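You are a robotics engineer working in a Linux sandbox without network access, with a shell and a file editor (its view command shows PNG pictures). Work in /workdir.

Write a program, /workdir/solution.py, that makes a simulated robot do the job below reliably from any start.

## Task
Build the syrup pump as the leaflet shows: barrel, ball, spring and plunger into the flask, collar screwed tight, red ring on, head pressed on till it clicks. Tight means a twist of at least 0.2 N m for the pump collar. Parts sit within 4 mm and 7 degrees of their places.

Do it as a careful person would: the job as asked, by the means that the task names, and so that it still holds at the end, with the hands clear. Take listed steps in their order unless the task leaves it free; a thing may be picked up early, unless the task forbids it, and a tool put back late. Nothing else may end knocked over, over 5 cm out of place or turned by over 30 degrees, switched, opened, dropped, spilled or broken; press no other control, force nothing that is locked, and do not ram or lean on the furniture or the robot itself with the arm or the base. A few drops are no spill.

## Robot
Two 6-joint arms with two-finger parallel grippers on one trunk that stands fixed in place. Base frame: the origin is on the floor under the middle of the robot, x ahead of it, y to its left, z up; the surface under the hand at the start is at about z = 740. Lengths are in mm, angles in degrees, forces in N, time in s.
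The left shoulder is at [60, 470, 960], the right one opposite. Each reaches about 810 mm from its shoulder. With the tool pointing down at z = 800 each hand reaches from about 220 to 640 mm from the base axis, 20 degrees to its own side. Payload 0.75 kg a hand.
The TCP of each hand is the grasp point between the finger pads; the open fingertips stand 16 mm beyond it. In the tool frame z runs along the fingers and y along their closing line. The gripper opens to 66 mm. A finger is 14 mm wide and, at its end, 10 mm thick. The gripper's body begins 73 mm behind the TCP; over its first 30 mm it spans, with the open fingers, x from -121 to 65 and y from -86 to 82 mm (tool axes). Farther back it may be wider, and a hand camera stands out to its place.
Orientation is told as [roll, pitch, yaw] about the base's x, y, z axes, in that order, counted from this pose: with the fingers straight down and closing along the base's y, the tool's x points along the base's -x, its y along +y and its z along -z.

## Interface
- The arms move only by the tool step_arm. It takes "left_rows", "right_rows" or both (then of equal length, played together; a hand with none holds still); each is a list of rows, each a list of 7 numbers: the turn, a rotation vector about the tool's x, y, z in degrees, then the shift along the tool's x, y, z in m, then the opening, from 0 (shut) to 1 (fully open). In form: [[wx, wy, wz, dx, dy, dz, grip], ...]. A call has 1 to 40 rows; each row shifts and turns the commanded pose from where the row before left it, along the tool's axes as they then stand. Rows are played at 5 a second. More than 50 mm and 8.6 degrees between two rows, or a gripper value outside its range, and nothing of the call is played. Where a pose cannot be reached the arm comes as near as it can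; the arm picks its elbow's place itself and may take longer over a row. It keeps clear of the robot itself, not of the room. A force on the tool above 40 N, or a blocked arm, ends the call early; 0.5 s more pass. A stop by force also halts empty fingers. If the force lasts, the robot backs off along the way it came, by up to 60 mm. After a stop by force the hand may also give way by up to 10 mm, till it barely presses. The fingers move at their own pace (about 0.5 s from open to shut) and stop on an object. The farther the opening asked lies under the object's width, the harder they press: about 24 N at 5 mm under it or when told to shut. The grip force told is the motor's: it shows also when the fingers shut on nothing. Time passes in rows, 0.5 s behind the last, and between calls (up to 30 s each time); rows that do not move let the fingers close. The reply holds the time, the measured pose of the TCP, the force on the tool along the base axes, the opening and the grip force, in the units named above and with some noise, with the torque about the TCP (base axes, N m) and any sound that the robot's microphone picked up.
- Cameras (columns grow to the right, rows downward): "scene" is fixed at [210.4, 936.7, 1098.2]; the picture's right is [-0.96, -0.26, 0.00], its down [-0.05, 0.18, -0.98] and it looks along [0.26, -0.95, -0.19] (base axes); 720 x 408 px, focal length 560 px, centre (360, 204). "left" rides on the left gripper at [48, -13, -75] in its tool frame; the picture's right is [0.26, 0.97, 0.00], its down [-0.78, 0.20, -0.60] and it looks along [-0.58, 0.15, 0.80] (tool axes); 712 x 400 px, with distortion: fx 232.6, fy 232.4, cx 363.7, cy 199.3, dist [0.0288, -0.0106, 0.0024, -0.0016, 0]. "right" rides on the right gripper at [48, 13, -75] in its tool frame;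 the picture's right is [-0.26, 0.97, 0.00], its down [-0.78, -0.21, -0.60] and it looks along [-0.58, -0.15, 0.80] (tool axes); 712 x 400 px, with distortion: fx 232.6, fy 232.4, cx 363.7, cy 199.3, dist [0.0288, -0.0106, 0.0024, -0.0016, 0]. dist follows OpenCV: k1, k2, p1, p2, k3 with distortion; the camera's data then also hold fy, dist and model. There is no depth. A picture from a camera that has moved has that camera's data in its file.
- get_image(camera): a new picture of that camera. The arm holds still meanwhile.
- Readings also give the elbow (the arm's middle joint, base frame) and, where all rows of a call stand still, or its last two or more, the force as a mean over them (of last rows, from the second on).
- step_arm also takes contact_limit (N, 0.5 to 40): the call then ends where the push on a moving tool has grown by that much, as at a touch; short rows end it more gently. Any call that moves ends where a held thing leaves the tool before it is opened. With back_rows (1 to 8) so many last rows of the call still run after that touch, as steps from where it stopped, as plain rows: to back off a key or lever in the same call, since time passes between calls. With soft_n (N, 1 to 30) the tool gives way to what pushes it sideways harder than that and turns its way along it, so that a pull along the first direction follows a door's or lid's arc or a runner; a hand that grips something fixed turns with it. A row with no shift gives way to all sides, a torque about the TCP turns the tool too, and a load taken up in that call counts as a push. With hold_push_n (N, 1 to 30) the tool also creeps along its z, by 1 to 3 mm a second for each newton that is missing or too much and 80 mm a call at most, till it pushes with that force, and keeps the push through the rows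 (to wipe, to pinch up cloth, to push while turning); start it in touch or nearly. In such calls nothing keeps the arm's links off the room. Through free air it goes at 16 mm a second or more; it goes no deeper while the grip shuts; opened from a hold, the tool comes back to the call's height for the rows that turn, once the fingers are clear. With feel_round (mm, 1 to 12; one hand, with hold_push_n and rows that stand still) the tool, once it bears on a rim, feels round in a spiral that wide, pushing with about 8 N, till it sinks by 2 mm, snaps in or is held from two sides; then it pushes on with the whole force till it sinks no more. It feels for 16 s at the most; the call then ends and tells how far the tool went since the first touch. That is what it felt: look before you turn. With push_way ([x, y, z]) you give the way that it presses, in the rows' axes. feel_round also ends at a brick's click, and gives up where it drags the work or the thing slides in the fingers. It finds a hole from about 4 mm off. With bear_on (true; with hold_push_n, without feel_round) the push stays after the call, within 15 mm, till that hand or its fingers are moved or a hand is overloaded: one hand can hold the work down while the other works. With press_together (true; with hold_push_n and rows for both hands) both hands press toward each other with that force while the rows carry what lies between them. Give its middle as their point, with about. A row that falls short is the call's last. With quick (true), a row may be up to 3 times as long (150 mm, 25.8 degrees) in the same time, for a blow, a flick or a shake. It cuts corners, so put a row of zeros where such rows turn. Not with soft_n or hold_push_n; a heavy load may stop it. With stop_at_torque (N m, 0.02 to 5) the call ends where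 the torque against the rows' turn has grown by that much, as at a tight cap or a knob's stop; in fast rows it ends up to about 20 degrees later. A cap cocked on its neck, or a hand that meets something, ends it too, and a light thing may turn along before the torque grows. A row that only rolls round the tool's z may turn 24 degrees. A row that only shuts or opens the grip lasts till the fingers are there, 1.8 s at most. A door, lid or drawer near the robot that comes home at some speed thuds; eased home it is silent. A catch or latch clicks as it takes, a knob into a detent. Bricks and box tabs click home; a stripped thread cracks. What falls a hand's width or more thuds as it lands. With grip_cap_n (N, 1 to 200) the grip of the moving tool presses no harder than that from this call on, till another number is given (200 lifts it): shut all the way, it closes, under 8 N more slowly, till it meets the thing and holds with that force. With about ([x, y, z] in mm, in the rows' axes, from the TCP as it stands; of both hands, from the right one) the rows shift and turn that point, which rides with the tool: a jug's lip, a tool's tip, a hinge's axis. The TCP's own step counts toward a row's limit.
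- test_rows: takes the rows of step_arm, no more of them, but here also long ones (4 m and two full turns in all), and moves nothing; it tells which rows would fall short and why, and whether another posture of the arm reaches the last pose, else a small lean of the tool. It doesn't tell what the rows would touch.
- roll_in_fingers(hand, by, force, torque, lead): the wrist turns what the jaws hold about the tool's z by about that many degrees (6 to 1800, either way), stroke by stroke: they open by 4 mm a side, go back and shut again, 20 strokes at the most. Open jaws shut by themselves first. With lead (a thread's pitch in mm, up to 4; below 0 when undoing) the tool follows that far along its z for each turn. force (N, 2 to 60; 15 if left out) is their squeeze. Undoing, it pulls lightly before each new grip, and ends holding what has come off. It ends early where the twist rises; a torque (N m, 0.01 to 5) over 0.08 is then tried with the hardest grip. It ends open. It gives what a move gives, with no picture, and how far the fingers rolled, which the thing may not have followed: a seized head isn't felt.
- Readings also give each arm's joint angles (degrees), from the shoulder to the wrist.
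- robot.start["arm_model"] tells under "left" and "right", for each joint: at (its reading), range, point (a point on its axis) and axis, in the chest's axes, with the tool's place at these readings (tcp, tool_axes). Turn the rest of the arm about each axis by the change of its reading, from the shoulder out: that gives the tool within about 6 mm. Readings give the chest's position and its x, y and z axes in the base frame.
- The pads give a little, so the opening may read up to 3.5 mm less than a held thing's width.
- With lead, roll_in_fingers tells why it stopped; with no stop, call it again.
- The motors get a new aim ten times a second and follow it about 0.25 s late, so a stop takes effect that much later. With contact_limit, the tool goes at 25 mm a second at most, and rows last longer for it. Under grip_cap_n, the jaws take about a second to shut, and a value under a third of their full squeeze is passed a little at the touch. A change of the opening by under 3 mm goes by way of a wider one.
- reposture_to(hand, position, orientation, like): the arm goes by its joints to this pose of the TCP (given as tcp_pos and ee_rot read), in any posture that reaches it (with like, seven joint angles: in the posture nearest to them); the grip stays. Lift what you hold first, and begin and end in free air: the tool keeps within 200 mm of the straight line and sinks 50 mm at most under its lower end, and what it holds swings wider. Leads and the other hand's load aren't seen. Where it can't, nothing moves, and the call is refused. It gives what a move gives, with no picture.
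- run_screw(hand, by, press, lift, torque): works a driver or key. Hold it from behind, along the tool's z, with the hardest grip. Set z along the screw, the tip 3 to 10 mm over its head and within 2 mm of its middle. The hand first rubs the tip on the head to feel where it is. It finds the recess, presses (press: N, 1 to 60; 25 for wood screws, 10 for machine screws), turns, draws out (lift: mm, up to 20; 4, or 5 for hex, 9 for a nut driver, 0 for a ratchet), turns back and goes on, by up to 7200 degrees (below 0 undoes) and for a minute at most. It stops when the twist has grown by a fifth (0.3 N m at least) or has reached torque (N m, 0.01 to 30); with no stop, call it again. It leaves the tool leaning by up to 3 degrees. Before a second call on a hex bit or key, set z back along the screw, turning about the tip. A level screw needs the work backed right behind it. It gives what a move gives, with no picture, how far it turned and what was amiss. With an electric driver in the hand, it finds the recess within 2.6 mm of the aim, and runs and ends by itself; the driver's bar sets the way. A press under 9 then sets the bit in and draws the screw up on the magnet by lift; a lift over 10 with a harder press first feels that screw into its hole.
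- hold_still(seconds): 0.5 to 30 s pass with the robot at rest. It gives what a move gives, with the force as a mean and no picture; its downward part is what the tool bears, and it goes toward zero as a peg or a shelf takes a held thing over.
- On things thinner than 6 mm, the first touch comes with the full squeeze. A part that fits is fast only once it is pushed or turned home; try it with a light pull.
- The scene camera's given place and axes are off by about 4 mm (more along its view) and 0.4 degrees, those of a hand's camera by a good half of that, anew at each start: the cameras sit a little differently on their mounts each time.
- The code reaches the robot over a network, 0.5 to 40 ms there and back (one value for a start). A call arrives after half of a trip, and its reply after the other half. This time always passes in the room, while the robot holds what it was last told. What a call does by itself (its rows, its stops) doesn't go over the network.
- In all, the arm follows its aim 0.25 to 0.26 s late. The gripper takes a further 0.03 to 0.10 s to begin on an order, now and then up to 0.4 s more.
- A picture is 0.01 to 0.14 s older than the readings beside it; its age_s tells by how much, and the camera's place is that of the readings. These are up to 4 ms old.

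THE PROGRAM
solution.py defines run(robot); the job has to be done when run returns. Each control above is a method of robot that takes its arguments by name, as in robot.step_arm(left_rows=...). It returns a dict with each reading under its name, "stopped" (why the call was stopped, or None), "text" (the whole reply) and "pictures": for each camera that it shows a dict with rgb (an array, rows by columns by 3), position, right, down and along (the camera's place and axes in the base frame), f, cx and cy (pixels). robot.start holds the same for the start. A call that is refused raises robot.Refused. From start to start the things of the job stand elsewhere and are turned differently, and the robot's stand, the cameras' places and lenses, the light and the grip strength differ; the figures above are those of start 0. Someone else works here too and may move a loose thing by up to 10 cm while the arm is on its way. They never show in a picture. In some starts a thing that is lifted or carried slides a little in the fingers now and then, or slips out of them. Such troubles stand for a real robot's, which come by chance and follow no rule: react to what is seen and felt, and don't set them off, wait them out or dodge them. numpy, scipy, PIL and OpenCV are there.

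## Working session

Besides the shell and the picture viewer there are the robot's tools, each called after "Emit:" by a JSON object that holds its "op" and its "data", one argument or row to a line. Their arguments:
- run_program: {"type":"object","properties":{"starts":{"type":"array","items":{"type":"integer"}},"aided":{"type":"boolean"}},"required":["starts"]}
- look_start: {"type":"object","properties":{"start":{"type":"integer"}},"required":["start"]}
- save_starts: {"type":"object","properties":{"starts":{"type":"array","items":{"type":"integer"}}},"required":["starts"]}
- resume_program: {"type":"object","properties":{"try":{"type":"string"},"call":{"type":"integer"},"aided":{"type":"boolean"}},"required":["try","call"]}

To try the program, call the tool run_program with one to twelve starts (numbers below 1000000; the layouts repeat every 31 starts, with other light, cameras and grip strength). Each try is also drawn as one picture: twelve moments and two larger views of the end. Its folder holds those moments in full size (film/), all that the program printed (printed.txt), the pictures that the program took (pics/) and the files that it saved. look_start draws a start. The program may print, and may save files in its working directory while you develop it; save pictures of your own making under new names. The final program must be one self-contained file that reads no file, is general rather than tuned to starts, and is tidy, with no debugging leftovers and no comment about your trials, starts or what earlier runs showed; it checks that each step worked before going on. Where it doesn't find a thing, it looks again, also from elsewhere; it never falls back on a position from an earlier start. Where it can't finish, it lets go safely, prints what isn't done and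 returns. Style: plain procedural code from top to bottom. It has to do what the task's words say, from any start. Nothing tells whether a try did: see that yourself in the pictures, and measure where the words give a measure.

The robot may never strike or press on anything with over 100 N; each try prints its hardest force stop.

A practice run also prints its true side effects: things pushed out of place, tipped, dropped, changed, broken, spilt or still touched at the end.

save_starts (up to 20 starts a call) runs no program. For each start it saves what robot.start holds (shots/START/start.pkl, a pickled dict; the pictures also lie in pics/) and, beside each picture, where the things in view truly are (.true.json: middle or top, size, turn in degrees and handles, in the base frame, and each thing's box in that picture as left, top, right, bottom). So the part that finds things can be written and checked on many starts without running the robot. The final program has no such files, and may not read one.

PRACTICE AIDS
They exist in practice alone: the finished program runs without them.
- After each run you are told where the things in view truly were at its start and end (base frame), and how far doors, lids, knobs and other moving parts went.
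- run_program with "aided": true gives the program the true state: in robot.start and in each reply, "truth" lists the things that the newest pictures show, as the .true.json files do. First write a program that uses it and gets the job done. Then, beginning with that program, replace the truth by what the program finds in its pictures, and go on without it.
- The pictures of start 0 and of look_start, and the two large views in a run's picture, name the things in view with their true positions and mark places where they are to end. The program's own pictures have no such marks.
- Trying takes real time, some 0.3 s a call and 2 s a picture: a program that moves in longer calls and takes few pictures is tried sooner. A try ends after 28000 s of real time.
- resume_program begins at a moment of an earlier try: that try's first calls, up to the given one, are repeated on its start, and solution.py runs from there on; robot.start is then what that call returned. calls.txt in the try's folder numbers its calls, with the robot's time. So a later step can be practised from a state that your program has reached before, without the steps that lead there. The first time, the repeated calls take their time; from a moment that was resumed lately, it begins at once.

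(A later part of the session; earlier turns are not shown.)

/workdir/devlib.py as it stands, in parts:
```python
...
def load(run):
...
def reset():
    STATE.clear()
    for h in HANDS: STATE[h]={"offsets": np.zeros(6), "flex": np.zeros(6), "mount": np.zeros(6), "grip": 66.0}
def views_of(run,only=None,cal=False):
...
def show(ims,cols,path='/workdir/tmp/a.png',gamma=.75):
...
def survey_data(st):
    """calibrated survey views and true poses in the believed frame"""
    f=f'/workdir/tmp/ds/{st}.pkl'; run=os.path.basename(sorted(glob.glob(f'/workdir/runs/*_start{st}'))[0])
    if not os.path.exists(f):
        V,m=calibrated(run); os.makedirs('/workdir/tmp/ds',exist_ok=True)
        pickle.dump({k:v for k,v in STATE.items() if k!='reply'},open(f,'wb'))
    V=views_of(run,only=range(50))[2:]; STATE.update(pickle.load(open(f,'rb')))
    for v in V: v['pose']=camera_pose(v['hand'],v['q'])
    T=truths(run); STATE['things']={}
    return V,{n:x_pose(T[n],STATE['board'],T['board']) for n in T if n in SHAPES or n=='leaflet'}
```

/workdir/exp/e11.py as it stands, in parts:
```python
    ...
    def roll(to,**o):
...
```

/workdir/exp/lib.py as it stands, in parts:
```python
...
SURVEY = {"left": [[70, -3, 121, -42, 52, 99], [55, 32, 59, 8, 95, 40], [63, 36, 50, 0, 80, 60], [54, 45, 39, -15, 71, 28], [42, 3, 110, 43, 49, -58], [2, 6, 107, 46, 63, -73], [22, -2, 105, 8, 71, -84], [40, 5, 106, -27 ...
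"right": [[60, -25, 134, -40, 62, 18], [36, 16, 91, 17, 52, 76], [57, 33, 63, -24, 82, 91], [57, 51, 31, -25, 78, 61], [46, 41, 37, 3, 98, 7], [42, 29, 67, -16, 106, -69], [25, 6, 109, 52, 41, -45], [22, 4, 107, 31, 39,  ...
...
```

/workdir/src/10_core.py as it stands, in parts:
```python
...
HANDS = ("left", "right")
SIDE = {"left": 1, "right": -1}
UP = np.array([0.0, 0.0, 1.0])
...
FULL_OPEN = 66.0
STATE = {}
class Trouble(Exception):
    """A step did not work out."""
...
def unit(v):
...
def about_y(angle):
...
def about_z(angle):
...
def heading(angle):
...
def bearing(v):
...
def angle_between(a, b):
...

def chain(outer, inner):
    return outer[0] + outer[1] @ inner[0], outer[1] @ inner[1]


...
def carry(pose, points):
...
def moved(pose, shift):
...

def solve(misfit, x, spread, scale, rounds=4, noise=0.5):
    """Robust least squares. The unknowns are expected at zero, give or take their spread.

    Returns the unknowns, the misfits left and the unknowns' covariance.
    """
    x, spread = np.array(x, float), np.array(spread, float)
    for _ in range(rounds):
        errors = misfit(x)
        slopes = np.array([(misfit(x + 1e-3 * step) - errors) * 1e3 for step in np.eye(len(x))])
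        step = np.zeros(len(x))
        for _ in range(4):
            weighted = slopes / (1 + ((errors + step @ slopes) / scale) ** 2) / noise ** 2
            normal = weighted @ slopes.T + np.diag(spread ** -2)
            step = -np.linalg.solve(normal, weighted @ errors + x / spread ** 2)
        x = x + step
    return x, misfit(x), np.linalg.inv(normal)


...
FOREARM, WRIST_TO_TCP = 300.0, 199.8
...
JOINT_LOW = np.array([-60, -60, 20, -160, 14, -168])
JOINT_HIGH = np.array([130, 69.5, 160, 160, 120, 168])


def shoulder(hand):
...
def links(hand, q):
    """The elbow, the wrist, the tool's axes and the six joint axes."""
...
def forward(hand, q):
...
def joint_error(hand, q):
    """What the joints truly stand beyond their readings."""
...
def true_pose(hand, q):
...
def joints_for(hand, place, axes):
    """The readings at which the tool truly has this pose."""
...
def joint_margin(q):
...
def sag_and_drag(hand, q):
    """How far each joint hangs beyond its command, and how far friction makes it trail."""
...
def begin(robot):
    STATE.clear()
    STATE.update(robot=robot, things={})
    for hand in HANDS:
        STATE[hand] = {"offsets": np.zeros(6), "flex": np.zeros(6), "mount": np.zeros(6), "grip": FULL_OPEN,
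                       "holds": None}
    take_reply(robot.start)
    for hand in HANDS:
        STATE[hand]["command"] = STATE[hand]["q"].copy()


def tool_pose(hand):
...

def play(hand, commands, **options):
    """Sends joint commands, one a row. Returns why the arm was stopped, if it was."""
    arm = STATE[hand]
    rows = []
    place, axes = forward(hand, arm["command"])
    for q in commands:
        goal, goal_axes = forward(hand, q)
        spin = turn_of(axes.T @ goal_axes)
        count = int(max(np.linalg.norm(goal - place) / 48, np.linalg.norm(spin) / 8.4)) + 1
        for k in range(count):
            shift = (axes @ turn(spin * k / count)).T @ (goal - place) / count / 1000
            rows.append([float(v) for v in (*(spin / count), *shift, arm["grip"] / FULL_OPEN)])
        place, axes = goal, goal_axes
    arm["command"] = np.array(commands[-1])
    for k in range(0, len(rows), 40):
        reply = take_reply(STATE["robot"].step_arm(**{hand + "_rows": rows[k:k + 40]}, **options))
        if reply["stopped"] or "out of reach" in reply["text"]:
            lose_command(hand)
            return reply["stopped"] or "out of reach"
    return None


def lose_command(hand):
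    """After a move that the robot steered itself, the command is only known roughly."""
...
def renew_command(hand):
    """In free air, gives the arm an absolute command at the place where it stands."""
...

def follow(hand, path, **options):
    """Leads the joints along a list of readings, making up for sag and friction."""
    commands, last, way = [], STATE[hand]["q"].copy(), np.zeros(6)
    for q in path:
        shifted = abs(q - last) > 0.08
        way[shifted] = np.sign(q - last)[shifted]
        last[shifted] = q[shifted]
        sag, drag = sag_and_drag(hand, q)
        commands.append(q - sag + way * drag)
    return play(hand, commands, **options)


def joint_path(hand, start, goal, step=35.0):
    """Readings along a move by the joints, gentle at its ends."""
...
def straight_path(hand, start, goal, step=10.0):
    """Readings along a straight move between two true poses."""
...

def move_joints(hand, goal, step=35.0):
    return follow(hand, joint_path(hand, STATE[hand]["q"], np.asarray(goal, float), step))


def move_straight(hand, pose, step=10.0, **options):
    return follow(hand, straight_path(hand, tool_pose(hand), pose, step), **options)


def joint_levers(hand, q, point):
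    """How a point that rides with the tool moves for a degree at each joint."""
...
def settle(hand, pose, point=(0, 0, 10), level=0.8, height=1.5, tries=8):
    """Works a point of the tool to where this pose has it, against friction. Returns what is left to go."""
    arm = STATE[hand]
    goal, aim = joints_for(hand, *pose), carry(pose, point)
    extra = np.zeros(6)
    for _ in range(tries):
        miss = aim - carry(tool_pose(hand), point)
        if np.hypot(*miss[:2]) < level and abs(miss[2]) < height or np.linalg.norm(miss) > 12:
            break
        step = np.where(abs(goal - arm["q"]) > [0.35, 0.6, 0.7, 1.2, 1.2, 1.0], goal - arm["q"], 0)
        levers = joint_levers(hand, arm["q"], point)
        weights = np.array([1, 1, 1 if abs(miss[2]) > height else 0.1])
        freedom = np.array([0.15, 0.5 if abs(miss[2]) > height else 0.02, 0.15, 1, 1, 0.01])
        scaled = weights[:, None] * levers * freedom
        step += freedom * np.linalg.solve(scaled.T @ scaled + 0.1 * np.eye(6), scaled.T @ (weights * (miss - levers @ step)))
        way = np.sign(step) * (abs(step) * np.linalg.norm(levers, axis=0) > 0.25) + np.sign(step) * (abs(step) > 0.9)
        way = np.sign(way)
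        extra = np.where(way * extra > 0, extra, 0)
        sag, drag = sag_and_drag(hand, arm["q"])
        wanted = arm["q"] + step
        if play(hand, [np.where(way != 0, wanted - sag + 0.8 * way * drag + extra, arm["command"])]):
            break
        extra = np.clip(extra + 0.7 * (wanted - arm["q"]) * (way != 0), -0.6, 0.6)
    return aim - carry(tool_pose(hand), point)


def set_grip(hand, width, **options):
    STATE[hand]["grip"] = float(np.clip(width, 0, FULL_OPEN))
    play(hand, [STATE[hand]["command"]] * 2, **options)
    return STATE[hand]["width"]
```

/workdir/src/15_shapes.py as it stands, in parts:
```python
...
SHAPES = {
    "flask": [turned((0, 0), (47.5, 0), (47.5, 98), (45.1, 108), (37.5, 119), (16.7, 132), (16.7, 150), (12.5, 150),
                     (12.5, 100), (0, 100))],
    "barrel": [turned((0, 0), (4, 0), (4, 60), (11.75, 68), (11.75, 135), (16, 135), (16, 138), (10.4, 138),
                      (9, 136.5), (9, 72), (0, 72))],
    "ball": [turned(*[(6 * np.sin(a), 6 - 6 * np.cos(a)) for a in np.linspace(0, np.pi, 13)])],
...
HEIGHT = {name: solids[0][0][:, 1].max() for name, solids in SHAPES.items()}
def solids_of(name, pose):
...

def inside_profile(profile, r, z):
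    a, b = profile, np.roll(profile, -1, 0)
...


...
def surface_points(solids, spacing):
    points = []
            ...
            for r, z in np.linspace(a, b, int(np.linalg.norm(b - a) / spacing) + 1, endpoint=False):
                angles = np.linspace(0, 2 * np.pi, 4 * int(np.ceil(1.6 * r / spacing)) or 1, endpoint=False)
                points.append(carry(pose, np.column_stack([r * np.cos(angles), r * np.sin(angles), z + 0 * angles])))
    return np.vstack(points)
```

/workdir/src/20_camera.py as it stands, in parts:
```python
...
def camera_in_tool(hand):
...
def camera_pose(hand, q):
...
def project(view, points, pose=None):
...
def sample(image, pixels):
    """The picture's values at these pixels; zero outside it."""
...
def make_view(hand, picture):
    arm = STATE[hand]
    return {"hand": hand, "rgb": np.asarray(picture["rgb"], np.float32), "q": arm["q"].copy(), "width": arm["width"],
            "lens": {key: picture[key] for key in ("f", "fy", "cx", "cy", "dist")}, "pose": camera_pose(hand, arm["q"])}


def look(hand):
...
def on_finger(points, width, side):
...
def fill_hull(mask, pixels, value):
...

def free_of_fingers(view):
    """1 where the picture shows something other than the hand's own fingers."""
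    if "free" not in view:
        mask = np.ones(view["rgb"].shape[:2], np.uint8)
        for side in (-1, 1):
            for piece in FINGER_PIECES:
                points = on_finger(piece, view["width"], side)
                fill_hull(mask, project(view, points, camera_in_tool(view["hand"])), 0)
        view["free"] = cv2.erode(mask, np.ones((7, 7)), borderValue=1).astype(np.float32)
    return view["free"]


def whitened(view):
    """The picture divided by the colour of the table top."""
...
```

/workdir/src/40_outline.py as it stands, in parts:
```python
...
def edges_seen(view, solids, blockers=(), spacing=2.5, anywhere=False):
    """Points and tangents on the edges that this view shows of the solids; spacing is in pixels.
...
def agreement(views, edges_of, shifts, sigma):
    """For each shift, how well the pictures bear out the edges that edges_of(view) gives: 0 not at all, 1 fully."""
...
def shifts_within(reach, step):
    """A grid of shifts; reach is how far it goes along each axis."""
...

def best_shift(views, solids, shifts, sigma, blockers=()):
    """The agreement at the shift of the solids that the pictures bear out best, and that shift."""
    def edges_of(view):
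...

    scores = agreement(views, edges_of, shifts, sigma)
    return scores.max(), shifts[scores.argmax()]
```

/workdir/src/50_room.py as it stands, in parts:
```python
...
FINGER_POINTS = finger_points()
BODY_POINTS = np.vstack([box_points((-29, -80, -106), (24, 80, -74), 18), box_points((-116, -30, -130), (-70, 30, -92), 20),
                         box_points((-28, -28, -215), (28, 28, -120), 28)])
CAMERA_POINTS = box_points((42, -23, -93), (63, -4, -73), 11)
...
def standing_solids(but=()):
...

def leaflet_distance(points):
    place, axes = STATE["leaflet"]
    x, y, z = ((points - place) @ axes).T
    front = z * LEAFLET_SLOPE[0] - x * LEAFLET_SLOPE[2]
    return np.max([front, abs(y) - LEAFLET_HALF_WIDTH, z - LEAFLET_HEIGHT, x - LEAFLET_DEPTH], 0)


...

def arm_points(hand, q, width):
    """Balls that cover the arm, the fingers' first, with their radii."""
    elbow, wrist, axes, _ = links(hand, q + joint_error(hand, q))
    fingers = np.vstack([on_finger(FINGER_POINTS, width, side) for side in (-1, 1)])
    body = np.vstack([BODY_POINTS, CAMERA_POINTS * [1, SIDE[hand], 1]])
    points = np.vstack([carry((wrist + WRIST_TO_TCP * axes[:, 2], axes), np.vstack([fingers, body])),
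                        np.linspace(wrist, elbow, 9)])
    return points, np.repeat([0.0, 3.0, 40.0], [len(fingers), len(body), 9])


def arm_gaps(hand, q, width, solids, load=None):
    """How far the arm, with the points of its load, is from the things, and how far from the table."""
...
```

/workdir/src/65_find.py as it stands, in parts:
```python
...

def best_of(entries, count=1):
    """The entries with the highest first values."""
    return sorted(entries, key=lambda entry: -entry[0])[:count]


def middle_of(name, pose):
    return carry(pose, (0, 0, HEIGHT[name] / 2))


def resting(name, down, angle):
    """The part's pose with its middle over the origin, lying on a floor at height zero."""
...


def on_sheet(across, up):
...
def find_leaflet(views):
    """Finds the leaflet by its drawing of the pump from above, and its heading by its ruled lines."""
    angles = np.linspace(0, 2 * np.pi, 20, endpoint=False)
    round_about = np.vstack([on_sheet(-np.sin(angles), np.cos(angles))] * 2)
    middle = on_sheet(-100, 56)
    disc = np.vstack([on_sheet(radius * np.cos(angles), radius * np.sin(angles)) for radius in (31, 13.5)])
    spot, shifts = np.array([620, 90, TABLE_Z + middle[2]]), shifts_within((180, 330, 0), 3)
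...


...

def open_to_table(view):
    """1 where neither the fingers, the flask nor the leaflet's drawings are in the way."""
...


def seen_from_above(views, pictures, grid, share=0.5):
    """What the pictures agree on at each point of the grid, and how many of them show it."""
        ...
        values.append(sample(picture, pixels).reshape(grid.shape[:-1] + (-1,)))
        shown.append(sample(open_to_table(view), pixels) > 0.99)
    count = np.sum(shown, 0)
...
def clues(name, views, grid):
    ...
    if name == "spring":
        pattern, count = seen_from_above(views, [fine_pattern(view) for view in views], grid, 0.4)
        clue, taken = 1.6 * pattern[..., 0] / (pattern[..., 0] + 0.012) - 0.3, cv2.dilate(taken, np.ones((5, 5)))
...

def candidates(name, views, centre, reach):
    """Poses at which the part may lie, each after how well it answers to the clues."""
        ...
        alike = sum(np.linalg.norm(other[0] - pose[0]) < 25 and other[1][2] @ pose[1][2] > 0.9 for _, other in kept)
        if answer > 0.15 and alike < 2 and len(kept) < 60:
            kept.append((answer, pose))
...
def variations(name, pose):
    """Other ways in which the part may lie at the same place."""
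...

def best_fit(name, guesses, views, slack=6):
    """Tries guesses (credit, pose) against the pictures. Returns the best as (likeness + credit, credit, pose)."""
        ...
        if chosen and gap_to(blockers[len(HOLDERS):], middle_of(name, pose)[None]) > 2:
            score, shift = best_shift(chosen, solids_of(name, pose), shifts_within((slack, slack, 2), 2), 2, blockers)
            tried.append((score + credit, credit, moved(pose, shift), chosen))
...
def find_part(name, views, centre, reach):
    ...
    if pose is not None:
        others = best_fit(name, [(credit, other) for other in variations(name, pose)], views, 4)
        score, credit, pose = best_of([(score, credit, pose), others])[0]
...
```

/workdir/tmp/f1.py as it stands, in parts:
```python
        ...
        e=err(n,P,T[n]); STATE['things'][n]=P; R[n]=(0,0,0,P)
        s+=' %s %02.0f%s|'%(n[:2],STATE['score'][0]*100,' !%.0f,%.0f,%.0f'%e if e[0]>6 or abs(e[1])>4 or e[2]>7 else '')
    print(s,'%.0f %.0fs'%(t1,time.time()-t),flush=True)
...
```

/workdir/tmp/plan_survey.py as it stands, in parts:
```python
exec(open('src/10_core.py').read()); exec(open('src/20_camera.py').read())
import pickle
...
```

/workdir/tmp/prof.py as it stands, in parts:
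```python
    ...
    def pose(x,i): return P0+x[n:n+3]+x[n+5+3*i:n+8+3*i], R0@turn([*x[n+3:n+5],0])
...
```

```bash
cd /workdir && cat exp/e11.py; cut -c1-200 runs/021_start13/printed.txt | tail -30; for r in 015 016 017 018 019; do echo "== $r"; tail -12 runs/${r}_start13/printed.txt | cut -c1-230; done; ./py - <<'E'
from devlib import *
import glob
g=[]
for st in range(31,62):
    L,_=load(os.path.basename(sorted(glob.glob(f'/workdir/runs/*_start{st}'))[0]))
    g.append([np.median([e['rep'][h+'_gripper_force'] for e in L if e['rep'].get(h+'_grip_width',99)<3]) for h in HANDS])
print(np.array(g).T)
E
```

```text
SOFT=np.array([.6,.25,.25,1,1,2])
def x_row(h,t=''):
    r=STATE['reply']; a=STATE[h]
    print(t,'lag %.2f'%(a['q']-a['command'])[5],'T',r[h+'_torque'][2],'F',r[h+'_ft_force'],'z %.1f'%tool_pose(h)[0][2],x_t('collar')[3],*x_t('flask')[1:],x_text())
def run(robot):
    x_resume(robot,'s13e'); h='left'; a=STATE[h]; lose_command(h); renew_command(h)
    def bear(q,F):
        sag,drag=sag_and_drag(h,q); tau=-F*joint_levers(h,q,(0,0,10))[2]*.0573
        return q-sag+SOFT*tau+drag*np.sign(tau)*[0,1,1,0,0,0]*min(F/4,1)
    def roll(to,**o):
        c=a['command']; n=int(abs(to-c[5])/8)+1
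        return play(h,[np.r_[c[:5],c[5]+(to-c[5])*(k+1)/n] for k in range(n)],**o)
    set_grip(h,0,grip_cap_n=22); q=a['q'].copy(); play(h,[bear(q,4)]*2); roll(50)
    for to in range(40,-60,-10):
        play(h,[np.r_[bear(np.r_[q[:5],a['q'][5]],4+ (q[5]>0))[:5],a['command'][5]]]); roll(to); x_row(h,str(to))
40 lag 0.51 T 0.05 F [3.1, -2.5, 6.2] z 898.6 -15.0 [349.0, 192.0, 815.0] 0 97.0 
30 lag 0.63 T 0.2 F [0.8, -4.4, 5.4] z 898.3 -26.0 [348.0, 191.0, 815.0] 0 94.0 
20 lag 1.06 T 0.52 F [1.0, -3.1, 10.2] z 898.0 -35.0 [345.0, 191.0, 815.0] 0 91.0 
10 lag 0.98 T 0.45 F [1.3, -4.2, 6.8] z 897.0 -40.0 [344.0, 193.0, 815.0] 0 87.0 
0 lag 1.06 T 0.34 F [0.1, -2.9, 9.5] z 895.9 -44.0 [344.0, 194.0, 815.0] 0 83.0 
-10 lag 0.88 T 0.38 F [-2.0, -0.9, 7.0] z 895.1 -45.0 [344.0, 195.0, 815.0] 0 83.0 
-20 lag 1.38 T 0.57 F [-1.9, -0.8, 7.4] z 894.7 -50.0 [343.0, 196.0, 815.0] 0 78.0 
-30 lag 0.74 T 0.34 F [-1.3, -2.0, 4.2] z 894.2 -54.0 [344.0, 198.0, 815.0] 0 74.0 
-40 lag 0.78 T 0.18 F [-2.0, -1.4, 3.3] z 893.8 -58.0 [344.0, 200.0, 815.0] 0 70.0 
-50 lag 1.14 T 0.31 F [-0.7, -0.5, 5.6] z 893.4 -64.0 [346.0, 203.0, 815.0] 0 64.0 
== 015
 fit collar [-0.73  0.35 -0.21  0.03 -0.17  0.  ] 0.73 [0.23 0.22 0.36]
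[-0.7   0.35 -9.21] [44.12 10.41 96.08 -0.15 71.91  1.57]
[ 1.52 -0.14  0.32]
fingers rolled: 511.0 | strokes: 8 [0.0, 0.05, 0.15] [-1.89 -0.47 -9.53] [  44.4    14.02  104.74    0.16   58.46 -145.21] 66.0
('collar', [347.0, 190.0, 890.0], 0, -169.0) ('flask', [347.0, 190.0, 815.0], 0, 86.0) ('plunger', [347.0, 190.0, 906.0], 1, -132.0)
fingers rolled: 370.0 | strokes: 3 | stopped: the grip shut on nothing [0.08, 0.08, -0.05] [-12.94 -14.85 -12.18] [ 46.98  15.25 103.45   0.19  59.6  -88.81] 0.0
('collar', [359.0, 196.0, 886.0], 0, -138.0) ('flask', [359.0, 196.0, 815.0], 0, 45.0) ('plunger', [359.0, 197.0, 906.0], 3, 153.0)
fingers rolled: 0.0 | strokes: 0 | stopped: the jaws are shut, and hold nothing [0.02, 0.05, -0.01] [-12.94 -14.75 -12.28] [ 46.97  15.24 103.48   0.19  59.57 -88.82] 0.0
('collar', [359.0, 196.0, 886.0], 0, -138.0) ('flask', [359.0, 196.0, 815.0], 0, 45.0) ('plunger', [359.0, 197.0, 906.0], 3, 154.0)
fingers rolled: 0.0 | strokes: 0 | stopped: the jaws are shut, and hold nothing [0.02, 0.07, 0.0] [-12.94 -14.66 -12.38] [ 46.96  15.24 103.51   0.19  59.55 -88.83] 0.0
('collar', [359.0, 196.0, 886.0], 0, -138.0) ('flask', [359.0, 196.0, 815.0], 0, 45.0) ('plunger', [359.0, 197.0, 906.0], 3, 156.0)
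saved s13f at call 22
== 016
  q5 -84.7 lag 0.34 T 0.05 F [1.3, -0.9, -0.8] w 41.8 z 889.7 ([350.0, 197.0, 889.0], 1, 179.0) ([349.0, 197.0, 815.0], 1, 87.0) 
  q5 -124.4 lag 0.65 T 0.09 F [0.5, -0.3, 0.5] w 41.8 z 889.3 ([349.0, 197.0, 889.0], 0, 139.0) ([349.0, 197.0, 815.0], 0, 86.0) 
  q5 154.5 lag -0.51 T -0.07 F [0.8, 1.0, 0.5] w 60.2 z 882.0 ([349.0, 198.0, 888.0], 0, 139.0) ([349.0, 198.0, 815.0], 0, 86.0) 
  q5 154.5 lag -0.46 T 0.02 F [0.6, -0.4, 5.2] w 42.1 z 885.2 ([350.0, 198.0, 889.0], 0, 140.0) ([350.0, 198.0, 815.0], 0, 86.0) 
  q5 135.8 lag 0.83 T 0.29 F [0.0, 4.2, 7.1] w 41.6 z 885.7 ([353.0, 201.0, 889.0], 1, 121.0) ([352.0, 202.0, 816.0], 1, 80.0) 
  q5 115.6 lag 0.59 T 0.16 F [0.9, 3.6, 3.6] w 41.6 z 886.2 ([356.0, 204.0, 889.0], 1, 101.0) ([354.0, 205.0, 816.0], 1, 74.0) 
  q5 95.9 lag 0.89 T 0.33 F [3.6, 0.9, 1.2] w 41.6 z 886.1 ([357.0, 203.0, 889.0], 2, 82.0) ([357.0, 205.0, 816.0], 2, 68.0) 
  q5 75.3 lag 0.31 T 0.18 F [0.9, 3.2, 2.5] w 41.7 z 886.1 ([355.0, 202.0, 889.0], 2, 61.0) ([354.0, 204.0, 816.0], 2, 68.0) 
  q5 55.2 lag 0.22 T 0.04 F [3.6, 1.0, 3.5] w 41.7 z 886.0 ([354.0, 202.0, 889.0], 2, 41.0) ([355.0, 204.0, 816.0], 2, 67.0) 
  q5 35.5 lag 0.55 T 0.25 F [4.6, -1.5, 3.3] w 41.4 z 886.7 ([354.0, 199.0, 889.0], 2, 22.0) ([356.0, 199.0, 817.0], 2, 55.0) 
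  q5 15.5 lag 0.49 T 0.2 F [2.8, -5.4, 2.5] w 41.5 z 886.3 ([348.0, 192.0, 889.0], 2, 1.0) ([350.0, 190.0, 817.0], 2, 35.0) 
saved s13f at call 35
== 017
j3+1 342.5 [ 0.02  0.6   0.52 -0.06 -0.14  0.04] [-0.59  0.42 -4.67]
j3+1 343.2 [ 0.03  0.6   0.55 -0.18 -0.16  0.05] [-0.69  0.42 -4.77]
j3+1 344.0 [ 0.03  0.66  0.46 -0.29 -0.04  0.05] [-0.68  0.41 -4.76]
j3+1 344.7 [-0.    0.66  0.46 -0.1   0.05  0.04] [-1.48 -0.01 -4.75]
j3-1 345.5 [-0.    0.64  0.49  0.02  0.04  0.04] [-1.58  0.09 -4.75]
j3-1 346.2 [-0.    0.64  0.49  0.14  0.04 -0.06] [-1.58  0.09 -4.75]
j3-1 346.9 [-0.01  0.65  0.48  0.26  0.05 -0.07] [-1.48  0.09 -4.75]
j3-1 347.7 [-0.01  0.65  0.48  0.38  0.05 -0.07] [-1.48  0.09 -4.75]
j3-1 348.4 [-0.01  0.61  0.52 -0.02 -0.05 -0.04] [-0.21  1.32 -4.76]
j3-1 349.2 [-0.03  0.62  0.54  0.1  -0.07 -0.06] [-0.11  1.42 -4.86]
j3-1 349.9 [-0.03  0.65  0.5   0.22 -0.06 -0.06] [-0.01  1.33 -4.86]
j3-1 350.7 [-0.03  0.65  0.51  0.34 -0.08 -0.06] [-0.01  1.33 -4.96]
== 018
j0+1 [-0.06  0.65  0.43 -0.07  0.12  0.31] [ 0.48  2.25 -4.56]
j0+1 [-0.09  0.66  0.42 -0.18  0.13  0.79] [ 0.49  2.25 -4.56]
j0+1 [-0.18  0.67  0.41 -0.18  0.13  0.37] [ 0.58  2.26 -4.56]
j0+1 [-0.16  0.67  0.43 -0.18  0.11  0.27] [ 0.1   1.75 -4.66]
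j0+1 [-0.16  0.68  0.45 -0.18  0.07  0.66] [-0.28  1.35 -4.86]
j0+1 [-0.17  0.65  0.49 -0.09 -0.24  0.4 ] [-0.15  0.17 -4.88]
j0-1 [-0.1   0.65  0.52 -0.09 -0.26  0.59] [-0.16  0.26 -4.98]
j0-1 [-0.04  0.63  0.58 -0.09 -0.31  0.77] [-0.16  0.46 -5.18]
j0-1 [ 0.05  0.7   0.47  0.02 -0.07  0.45] [-0.66  0.35 -5.06]
j0-1 [ 0.15  0.68  0.48 -0.08  0.03  0.4 ] [-0.86  0.75 -5.06]
j0-1 [ 0.24  0.72  0.42 -0.07  0.27  0.6 ] [-1.27  1.03 -4.94]
j0-1 [ 0.26  0.68  0.53 -0.08 -0.11  0.54] [-0.37  0.85 -5.26]
== 019
1 1 mean [-0.2   0.21 -0.5   0.17  0.36 -0.09  1.28 -0.17  1.09] 
     std [0.13 0.13 0.19 0.08 0.14 0.1  1.4  0.87 0.93]
1 2 mean [-0.36  0.19 -0.61  0.16  0.31 -0.16  2.61  0.22  1.83] 
     std [0.13 0.13 0.05 0.13 0.1  0.1  0.88 0.45 0.71]
2 1 mean [-0.43  0.41 -0.72  0.19  0.49 -0.2   2.82  0.52  0.87] 
     std [0.06 0.2  0.07 0.1  0.11 0.18 0.46 0.3  1.29]
2 2 mean [-0.47  0.58 -0.75  0.12  0.34 -0.21  3.67  0.41 -0.2 ] 
     std [0.01 0.15 0.1  0.06 0.13 0.11 0.15 0.25 1.08]
3 1 mean [-0.52  0.54 -0.75  0.22  0.4  -0.27  3.54  0.57  0.13] 
     std [0.06 0.15 0.13 0.1  0.15 0.11 0.24 0.18 0.91]
3 2 mean [-0.43  0.65 -0.75  0.21  0.46 -0.09  3.01  0.27 -0.66] 
     std [0.08 0.11 0.1  0.07 0.15 0.12 0.35 0.23 0.3 ]
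[[25.2 25.8 25.9 22.8 25.9 17.3 24.3 15.8 22.6 21.2 24.4 19.  19.7 24.9 16.4 23.3 18.3 19.7 22.5 25.1 16.5 26.  21.1 25.9 25.7 23.1 24.5 20.9 25.9 16.5 23.7]
 [26.  25.8 24.2 25.3 26.  17.4 26.  17.4 24.3 21.1 25.7 18.9 19.5 24.  14.9 20.8 18.9 19.7 20.7 26.2 15.3 25.9 18.8 25.8 25.7 25.8 25.9 20.9 25.  16.2 23.8]]
```

```bash
cd /workdir && cat > tmp/t.py <<'E'
from devlib import *
exec(open('exp/lib.py').read().split('import pickle')[0])
reset()
for h in HANDS:
    print(h,[(int(arm_points(h,np.array(q,float),0)[0][:-9,2].min()),*true_pose(h,np.array(q,float))[0][:2].astype(int).tolist()) for q in SURVEY[h]])
ims=[]
for st in (31,33,34,37,39,42,43,50,45,49):
    V,T=survey_data(st); F=T['flask']; lab=bearing(F[1][:,0]); ang=np.arange(-90,90,.5); zs=np.arange(100,30,-.5)
    pts=F[0]+47.5*np.array([heading(a+lab) for a in ang])[None]+zs[:,None,None]*UP
    c=F[0]+47.5*heading(lab)+65*UP
    v=max(V,key=lambda v:(unit(v['pose'][0]-c)@heading(lab))*sample(free_of_fingers(v),project(v,pts)).mean()/np.linalg.norm(v['pose'][0]-c))
    w=sample(whitened(v),project(v,pts)); t=(w[...,0]-w[...,2])/(w[...,0]+w[...,2]+.05)
    ims+=[w*220,np.dstack([np.clip(t*700+60,0,255)]*3)]
show(ims,4,gamma=.8)
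E
./py tmp/t.py
```

```text
left [(941, 282, 165), (963, 317, 53), (976, 319, -39), (967, 473, -16), (967, 309, 106), (966, 457, 327), (979, 386, 309), (960, 447, 228)]
right [(983, 285, -305), (947, 437, -138), (945, 410, -77), (955, 474, 16), (992, 433, -67), (967, 408, -227), (969, 437, -179), (971, 468, -235)]
```

View /workdir/tmp/a.png

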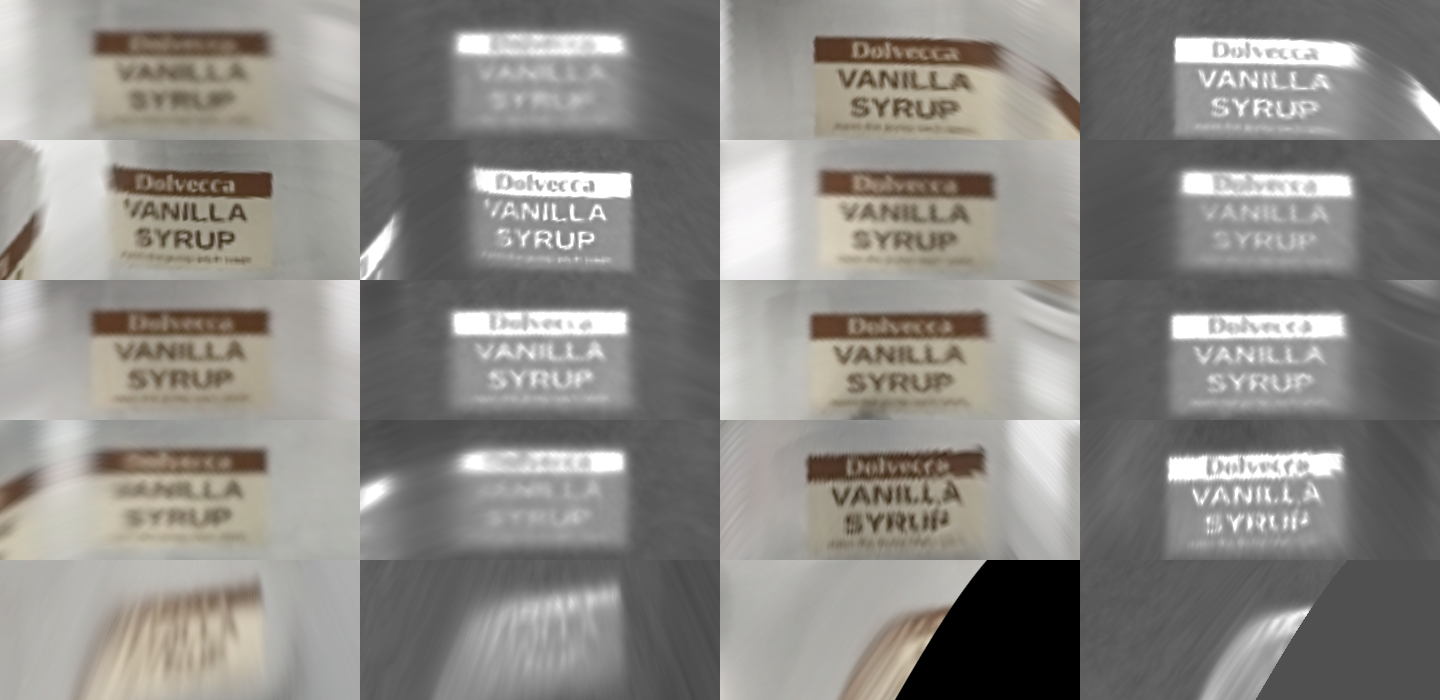

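```bash
cd /workdir && cp -r src tmp/src_old && python3 - <<'E'
import re
def sub(f,a,b,n=1):
    s=open(f).read(); assert s.count(a)>=1,(f,a); open(f,'w').write(s.replace(a,b) if n==0 else s.replace(a,b,n))
f='src/10_core.py'
sub(f,'''def chain(outer, inner):''','''def circle(count):
    angles = np.linspace(0, 2 * np.pi, count, endpoint=False)
    return np.column_stack([np.cos(angles), np.sin(angles), 0 * angles])


def chain(outer, inner):''')
sub(f,'''def solve(misfit''','''def best_of(entries, count=1):
    """The entries with the highest first values."""
    return sorted(entries, key=lambda entry: -entry[0])[:count]


def cheapest_first(entries):
    return sorted(entries, key=lambda entry: entry[0])


def solve(misfit''')
sub(f,'''    STATE.update(robot=robot, things={})
''','''    STATE.update(robot=robot, things={}, built=[], ruled_out=[], board=np.array([480.0, -100.0, 0.0]), leaflet=None)
''')
sub(f,'''"holds": None}''','''"holds": None, "lost": False}''')
sub(f,'''wanted - sag + 0.8 * way * drag + extra''','''wanted - sag + [0.8, 0.8, 0.8, 0.5, 0.5, 0.8] * way * drag + extra''')
sub(f,'''def set_grip(hand, width, **options):
    STATE[hand]["grip"] = float(np.clip(width, 0, FULL_OPEN))
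    play(hand, [STATE[hand]["command"]] * 2, **options)
    return STATE[hand]["width"]''','''def bearing_down(hand, q, force):
    """The command that makes the tool press down with about this force while it stands at these readings."""
    sag, drag = sag_and_drag(hand, q)
    torque = -force * np.degrees(joint_levers(hand, q, (0, 0, 10))[2]) / 1000
    return q - sag + JOINT_GIVE * torque + drag * np.sign(torque) * [0, 1, 1, 0, 0, 0] * min(force / 4, 1)


def set_grip(hand, width):
    arm = STATE[hand]
    arm["grip"] = float(np.clip(width, 0, FULL_OPEN))
    play(hand, [arm["command"]] * 2)
    if arm["grip"] > 0 and abs(arm["width"] - arm["grip"]) > 2:
        play(hand, [arm["command"]] * 2)
    return arm["width"]''')
sub(f,'''JOINT_HIGH = np.array([130, 69.5, 160, 160, 120, 168])
''','''JOINT_HIGH = np.array([130, 69.5, 160, 160, 120, 168])
JOINT_GIVE = np.array([0.6, 0.25, 0.25, 1, 1, 2])  # degrees for each N m
''')
sub(f,'''def play(hand, commands, **options):''','''def play(hand, commands):''')
sub(f,'''rows[k:k + 40]}, **options))''','''rows[k:k + 40]}))''')
sub(f,'''def follow(hand, path, **options):''','''def follow(hand, path):''')
sub(f,'''    return play(hand, commands, **options)''','''    return play(hand, commands)''')
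sub(f,'''def move_joints(hand, goal, step=35.0):
    return follow(hand, joint_path(hand, STATE[hand]["q"], np.asarray(goal, float), step))


def move_straight(hand, pose, step=10.0, **options):
    return follow(hand, straight_path(hand, tool_pose(hand), pose, step), **options)
''','''def move_straight(hand, pose, step):
    stopped = follow(hand, straight_path(hand, tool_pose(hand), pose, step))
    if stopped:
        raise Trouble(f"the {hand} arm was stopped: {stopped}")
''')

f='src/15_shapes.py'
sub(f,'''def inside_profile(''','''def middle_of(name, pose):
    return carry(pose, (0, 0, HEIGHT[name] / 2))


def inside_profile(''')
sub(f,'''                angles = np.linspace(0, 2 * np.pi, 4 * int(np.ceil(1.6 * r / spacing)) or 1, endpoint=False)
                points.append(carry(pose, np.column_stack([r * np.cos(angles), r * np.sin(angles), z + 0 * angles])))
    return np.vstack(points)
''','''                points.append(carry(pose, r * circle(4 * int(np.ceil(1.6 * r / spacing)) or 1) + z * UP))
    return np.vstack(points)


SURFACE = {name: surface_points(solids, 1.5) for name, solids in SHAPES.items()}

''')

f='src/20_camera.py'
sub(f,'''"dist")}, "pose": camera_pose(hand, arm["q"])}
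''','''"dist")}, "pose": camera_pose(hand, arm["q"]),
            "load": solids_of(arm["holds"], arm["in_hand"]) if arm["holds"] else []}


def blank_view(hand):
    """What the hand's camera could see as the fingers stand, in the tool's axes and with no picture."""
    view = make_view(hand, STATE["robot"].start["pictures"][hand])
    free_of_fingers(view)
    return dict(view, pose=camera_in_tool(hand))
''')
sub(f,'''def free_of_fingers(view):
    """1 where the picture shows something other than the hand's own fingers."""''','''def blot_out(mask, view, points, pose):
    """Sets the mask to zero where a camera at this pose sees the hull of the points."""
    points = points[(points - pose[0]) @ pose[1][:, 2] > 15]
    if len(points) > 2:
        fill_hull(mask, project(view, points, pose), 0)


def blot_out_solids(mask, view, solids, pose):
    for profile, frame in solids:
        rings = carry(frame, profile[:, :1, None] * circle(16) + profile[:, 1:, None] * UP)
        for pair in zip(rings, np.roll(rings, -1, 0)):
            blot_out(mask, view, np.vstack(pair), pose)


def free_of_fingers(view):
    """1 where the picture shows something other than the hand's own fingers and what they hold."""''')
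sub(f,'''        mask = np.ones(view["rgb"].shape[:2], np.uint8)
''','''        mask, pose = np.ones(view["rgb"].shape[:2], np.uint8), camera_in_tool(view["hand"])
''')
sub(f,'''                points = on_finger(piece, view["width"], side)
                fill_hull(mask, project(view, points, camera_in_tool(view["hand"])), 0)
''','''                fill_hull(mask, project(view, on_finger(piece, view["width"], side), pose), 0)
        blot_out_solids(mask, view, view["load"], pose)
''')

f='src/40_outline.py'
sub(f,'''def best_shift(views, solids, shifts, sigma, blockers=()):
    """The agreement at the shift of the solids that the pictures bear out best, and that shift."""''','''def best_shift(views, solids, shifts, sigma, blockers=(), toll=0.0):
    """The agreement at the shift of the solids that the pictures bear out best, less a toll a mm, and that shift."""''')
sub(f,'''    scores = agreement(views, edges_of, shifts, sigma)
''','''    scores = agreement(views, edges_of, shifts, sigma) - toll * np.linalg.norm(shifts, axis=1)
''')

f='src/50_room.py'
sub(f,'''def leaflet_distance(points):
''','''def leaflet_distance(points):
    if STATE["leaflet"] is None:
        return np.full(len(points), 100.0)
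''')
sub(f,'''def arm_points(hand, q, width):
    """Balls that cover the arm, the fingers' first, with their radii."""
    elbow, wrist, axes, _ = links(hand, q + joint_error(hand, q))
    fingers = np.vstack([on_finger(FINGER_POINTS, width, side) for side in (-1, 1)])
    body = np.vstack([BODY_POINTS, CAMERA_POINTS * [1, SIDE[hand], 1]])
    points = np.vstack([carry((wrist + WRIST_TO_TCP * axes[:, 2], axes), np.vstack([fingers, body])),
                        np.linspace(wrist, elbow, 9)])
    return points, np.repeat([0.0, 3.0, 40.0], [len(fingers), len(body), 9])
''','''def hand_points(hand, width):
    """Balls that cover the hand, the fingers' first, in the tool's axes, with their radii."""
    fingers = np.vstack([on_finger(FINGER_POINTS, width, side) for side in (-1, 1)])
    body = np.vstack([BODY_POINTS, CAMERA_POINTS * [1, SIDE[hand], 1]])
    return np.vstack([fingers, body]), np.repeat([0.0, 3.0], [len(fingers), len(body)])


def arm_points(hand, q, width):
    """Balls that cover the hand and the forearm, with their radii."""
    elbow, wrist, axes, _ = links(hand, q + joint_error(hand, q))
    points, radii = hand_points(hand, width)
    points = carry((wrist + WRIST_TO_TCP * axes[:, 2], axes), points)
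    return np.vstack([points, np.linspace(wrist, elbow, 9)]), np.r_[radii, np.full(9, 40.0)]
''')
E
cat > src/55_travel.py <<'E'


# ---------------------------------------------------------------- getting about

PARK = np.array([18.0, -12.0, 112.0, 0.0, 81.0, 18.0])


def reachable(hand, pose, margin=0.0):
    """The readings for this pose, or None where the arm can't take it."""
    q = joints_for(hand, *pose)
    return q if joint_margin(q) > margin else None


def posture_cost(q):
    """Low for readings that are far from the joints' limits."""
    return max(14 - joint_margin(q), 0) / 6 + abs(q[3]) / 150 + abs(q[5]) / 150


def load_of(hand):
    """Points, in the tool's axes, on what the hand holds."""
    arm = STATE[hand]
    return surface_points(solids_of(arm["holds"], arm["in_hand"]), 12) if arm["holds"] else None


def is_clear(hand, path, width, solids, load=None, things=6.0, table=4.0):
    for q in path:
        if joint_margin(q) < -3:
            return False
        to_things, to_table = arm_gaps(hand, q, width, solids, load)
        if to_things < things or to_table < table:
            return False
    return True


def plan_way(hand, start, goal, width, solids, load):
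    """The stops of a move by the joints that keeps clear of everything, or None."""
    def leg(a, b):
        path = joint_path(hand, a, b, 14)
        places = np.array([forward(hand, q)[0] for q in path])
        margins = np.min([0.3 * np.linalg.norm(places - place, axis=1) + gap for place, gap in ends], 0)
        return all(is_clear(hand, [q], width, solids, load, margin, margin)
                   for q, margin in zip(path, np.minimum(margins, 22)))

    ends = [(forward(hand, q)[0], min(*arm_gaps(hand, q, width, solids, load), 12) - 4) for q in (start, goal)]
    if leg(start, goal):
        return [goal]
    lifts = [k * np.array([0, -1, bend, 0, 0, 0]) for bend in (0, 0.7, -0.7) for k in (3, 7, 13, 22, 34)]
    outs, backs = ([q] + [q + lift for lift in lifts if leg(q, q + lift)] for q in (start, goal))
    for i, j in sorted(np.ndindex(len(outs), len(backs)),
                       key=lambda pair: abs(outs[pair[0]] - start).sum() + abs(backs[pair[1]] - goal).sum()):
        if leg(outs[i], backs[j]):
            return [outs[i]] * (i > 0) + [backs[j]] + [goal] * (j > 0)
    return None


def travel(hand, goal):
    """Takes the arm through free air to these readings."""
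    arm = STATE[hand]
    if arm["lost"]:
        renew_command(hand)
    stops = plan_way(hand, arm["q"], goal, arm["width"], standing_solids(), load_of(hand))
    if stops is None:
        raise Trouble(f"the {hand} arm finds no clear way")
    legs = zip([arm["q"]] + stops, stops)
    stopped = follow(hand, [q for a, b in legs for q in joint_path(hand, a, b, 25 if arm["holds"] else 35)])
    if not stopped and abs(arm["q"] - goal).max() > 3:
        lose_command(hand)
        stopped = "it fell short"
    if stopped:
        raise Trouble(f"the {hand} arm was stopped on its way: {stopped}")


def park(hand):
    if abs(STATE[hand]["q"] - PARK).max() > 3:
        travel(hand, PARK)


def way_out(hand, tool, width, solids, load=None):
    """The straight shift that best takes the hand from this pose into free air, after the room it has on the way."""
    level = unit(np.cross(UP, tool[1][:, 1]))
    ways = [UP, -tool[1][:, 2]] + [unit(rise * UP + side * level) for rise in (2, 0.8, 0.2) for side in (-1, 1)]
    found = []
    for rank, way in enumerate(ways):
        room = 4.0
        for length in range(7, 100, 7):
            q = reachable(hand, moved(tool, length * way), -1)
            if q is None:
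                break
            gap = min(arm_gaps(hand, q, width, solids, load))
            room = min(room, gap)
            if length > 30 and gap > 12:
                found.append((room - 0.05 * rank, length * way))
                break
        if found and found[-1][0] > 3.5:
            break
    return best_of(found)[0] if found else (-1.0, 15 * UP)


def back_off(hand):
    """Takes the hand straight out from among the things."""
    arm, tool = STATE[hand], tool_pose(hand)
    solids, load = standing_solids(), load_of(hand)
    if min(arm_gaps(hand, arm["q"], arm["width"], solids, load)) < 12:
        move_straight(hand, moved(tool, way_out(hand, tool, arm["width"], solids, load)[1]), 5)


def reach_in(hand, tool, width):
    """Brings the open fingers straight in to this pose."""
    arm = STATE[hand]
    shift = way_out(hand, tool, width, standing_solids())[1]
    if arm["grip"] > width:
        set_grip(hand, width)
    travel(hand, joints_for(hand, *moved(tool, shift)))
    if arm["grip"] < width:
        set_grip(hand, width)
    settle(hand, moved(tool, shift), level=1.5, height=3, tries=2)
    move_straight(hand, moved(tool, 9 * unit(shift)), 5)
    settle(hand, moved(tool, 9 * unit(shift)), level=1.2, height=3, tries=4)
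    move_straight(hand, tool, 2)
    if np.linalg.norm(settle(hand, tool, level=1.2, tries=3)) > 4.5:
        raise Trouble(f"something is in the way of the {hand} hand")


def two_looks(hand, tool, solids, blockers):
    """Two views of the solids from near this pose of the tool, as full and as far apart as can be."""
    arm, blank = STATE[hand], blank_view(hand)
    middle = np.mean([carry(pose, (0, 0, profile[:, 1].max())) for profile, pose in solids], 0)
    stands = []
    for shift in np.vstack([radius * circle(12) + lift * UP for radius, lift in ((38, 0), (34, 24), (16, 10))]):
        q = reachable(hand, moved(tool, shift), 1)
        if q is not None and is_clear(hand, [q], arm["width"], standing_solids(), load_of(hand), 8, 8):
            view = dict(blank, pose=camera_pose(hand, q))
            share = len(edges_seen(view, solids, blockers)[0]) / max(len(edges_seen(view, solids, (), anywhere=True)[0]), 1)
            stands.append((share, q, view["pose"][0] - middle))
    if not stands:
        raise Trouble(f"the {hand} hand has no room to look")
    pairs = [(min(a[0], b[0]) + 0.3 * (a[0] + b[0]) + angle_between(a[2], b[2]) / 60, a[1], b[1])
             for a in stands for b in stands]
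    views = []
    for q in sorted(best_of(pairs)[0][1:], key=lambda q: -forward(hand, q)[0][2]):
        travel(hand, q)
        views.append(look(hand))
    return views


def look_from(hand, eye, target):
    """A view of the target with the camera at eye, or None if the arm can't get there."""
    arm, blank = STATE[hand], blank_view(hand)
    camera, options = blank["pose"][0], []
    for angle in range(0, 360, 15):
        for tilt in (-20, 0, 20, 40):
            axes = about_z(angle) @ about_y(180 - tilt)
            way = unit(target - eye) @ axes
            aside = angle_between(way, (0, 0, 55) - camera)
            q = reachable(hand, (eye - axes @ camera, axes), 2) if aside < 22 else None
            if q is not None and sample(blank["free"], project(blank, camera + 200 * way)) > 0.99:
                options.append((aside / 10 + posture_cost(q) + abs(q - arm["q"]).max() / 100, q))
    for _, q in cheapest_first(options):
        if is_clear(hand, [q], arm["width"], standing_solids(), load_of(hand), 12, 12) \
                and plan_way(hand, arm["q"], q, arm["width"], standing_solids(), load_of(hand)):
            travel(hand, q)
            return look(hand)
    return None
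E
```

```text
(no output)
```

```bash
cd /workdir && python3 - <<'E'
def sub(f,a,b,n=1):
    s=open(f).read(); assert s.count(a)>=1,(f,a); open(f,'w').write(s.replace(a,b) if n==0 else s.replace(a,b,n))
f='src/10_core.py'
sub(f,'board=np.array([480.0, -100.0, 0.0])','board=np.zeros(3)')
sub(f,'''"holds": None, "lost": False}''','''"holds": None, "lost": False, "first picture": robot.start["pictures"][hand]}''')
f='src/20_camera.py'
sub(f,'STATE["robot"].start["pictures"][hand]','STATE[hand]["first picture"]')
f='src/55_travel.py'
sub(f,'''    settle(hand, moved(tool, shift), level=1.5, height=3, tries=2)
''','')
sub(f,'''            share = len(edges_seen(view, solids, blockers)[0]) / max(len(edges_seen(view, solids, (), anywhere=True)[0]), 1)
            stands.append((share, q, view["pose"][0] - middle))
''','''            stands.append((len(edges_seen(view, solids, blockers)[0]), q, view["pose"][0] - middle))
''')
sub(f,'''    pairs = [(min(a[0], b[0]) + 0.3 * (a[0] + b[0]) + angle_between(a[2], b[2]) / 60, a[1], b[1])
''','''    most = best_of(stands)[0][0] + 1
    pairs = [((min(a[0], b[0]) + 0.3 * (a[0] + b[0])) / most + angle_between(a[2], b[2]) / 35, a[1], b[1])
''')
sub(f,'''    if leg(start, goal):
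''','''    if ends[1][1] < -3:
        return None
    if leg(start, goal):
''')
f='src/65_find.py'
sub(f,'''SURFACE = {name: surface_points(solids, 1.5) for name, solids in SHAPES.items()}
''','')
s=open(f).read()
a=s.index('def best_of('); b=s.index('def resting(')
s=s[:a]+s[b:]
a=s.index('def open_to_table('); b=s.index('def seen_from_above(')
s=s[:a]+'''def open_to_table(view, name):
    """1 where neither the fingers, the leaflet's drawings nor things other than this part are in the way."""
    mask = np.ones_like(free_of_fingers(view))
    sheet = on_sheet(*(grid.ravel() for grid in np.meshgrid(np.linspace(-210, 210, 9), np.linspace(22, 308, 7))))
    blot_out(mask, view, carry(STATE["leaflet"], sheet), view["pose"])
    blot_out_solids(mask, view, standing_solids(but=(name,)), view["pose"])
    return free_of_fingers(view) * (cv2.erode(mask, np.ones((9, 9))) if name == "spring" else mask)


'''+s[b:]
open(f,'w').write(s)
sub(f,'def seen_from_above(views, pictures, grid, share=0.5):','def seen_from_above(name, views, pictures, grid, share=0.5):')
sub(f,'sample(open_to_table(view), pixels)','sample(open_to_table(view, name), pixels)')
sub(f,'= seen_from_above(views,','= seen_from_above(name, views,',0)
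sub(f,'''        if answer > 0.15 and alike < 2 and len(kept) < 60:''','''        if answer > 0.15 and alike < 2 and len(kept) < 60 and not is_ruled_out(name, pose):''')
sub(f,'''def candidates(''','''def is_ruled_out(name, pose):
    """Whether two close looks have already missed the part at this place."""
    return sum(other == name and np.linalg.norm(place - middle_of(name, pose)) < 20 for other, place in STATE["ruled_out"]) > 1


def candidates(''')
sub(f,'''def best_fit(name, guesses, views, slack=6):''','''def best_fit(name, guesses, views, slack=6, sigma=2):''')
sub(f,'''shifts_within((slack, slack, 2), 2), 2, blockers)''','''shifts_within((slack, slack, 2), 2), sigma, blockers)''')
sub(f,'''others = best_fit(name, [(credit, other) for other in variations(name, pose)], views, 4)''','''others = best_fit(name, [(credit, other) for other in variations(name, pose)], views, 8)''')
sub(f,'''    angles = np.linspace(0, 2 * np.pi, 20, endpoint=False)
    round_about = np.vstack([on_sheet(-np.sin(angles), np.cos(angles))] * 2)
''','''    x, y, _ = circle(20).T
    round_about = np.vstack([on_sheet(-y, x)] * 2)
''')
sub(f,'on_sheet(radius * np.cos(angles), radius * np.sin(angles))','on_sheet(radius * x, radius * y)')
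s=open('devlib.py').read()
s=s.replace('''    STATE.clear()
    for h in HANDS: STATE[h]={"offsets": np.zeros(6), "flex": np.zeros(6), "mount": np.zeros(6), "grip": 66.0}''','''    STATE.clear(); STATE.update(things={},built=[],ruled_out=[],leaflet=None,board=np.zeros(3))
    for h in HANDS: STATE[h]={"offsets": np.zeros(6), "flex": np.zeros(6), "mount": np.zeros(6), "grip": 66.0,"holds":None,"lost":False}''')
s=s.replace("STATE.update(pickle.load(open(f,'rb')))","STATE.update(pickle.load(open(f,'rb'))); [STATE[h].update(holds=None,lost=False) for h in HANDS]")
open('devlib.py','w').write(s)
s=open('tmp/f1.py').read()
s=s.replace("s+=' %s %02.0f%s|'%(n[:2],STATE['score'][0]*100,","s+=' %s %02.0f+%02.0f%s|'%(n[:2],STATE['score'][0]*100,STATE['score'][1]*100,")
open('tmp/f1.py','w').write(s)
E
(./py tmp/f1.py "range(31,62,2)" > tmp/o1.txt 2>&1 &) ; (./py tmp/f1.py "range(32,62,2)" > tmp/o2.txt 2>&1 &); sleep 100; cat tmp/o1.txt tmp/o2.txt
```

```text
31  1  1| ri 54+25| ba 50+24| co 50+30| he 36+26| ba 34+12| pl 33+18| sp 28+18| 9 38s
33  4  4| ri 55+27| ba 45+23| co 47+27| he 47+24| ba 49+26| pl 45+18| sp 26+18| 9 38s
32  0  2| ri 56+25| ba 46+20| co 55+30| he 49+22| ba 43+27| pl 51+18| sp 20+16| 10 39s
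34  2  2| ri 54+26| ba 53+18| co 54+29| he 39+26| ba 32+14| pl 34+18| sp 34+18| 8 37s
```

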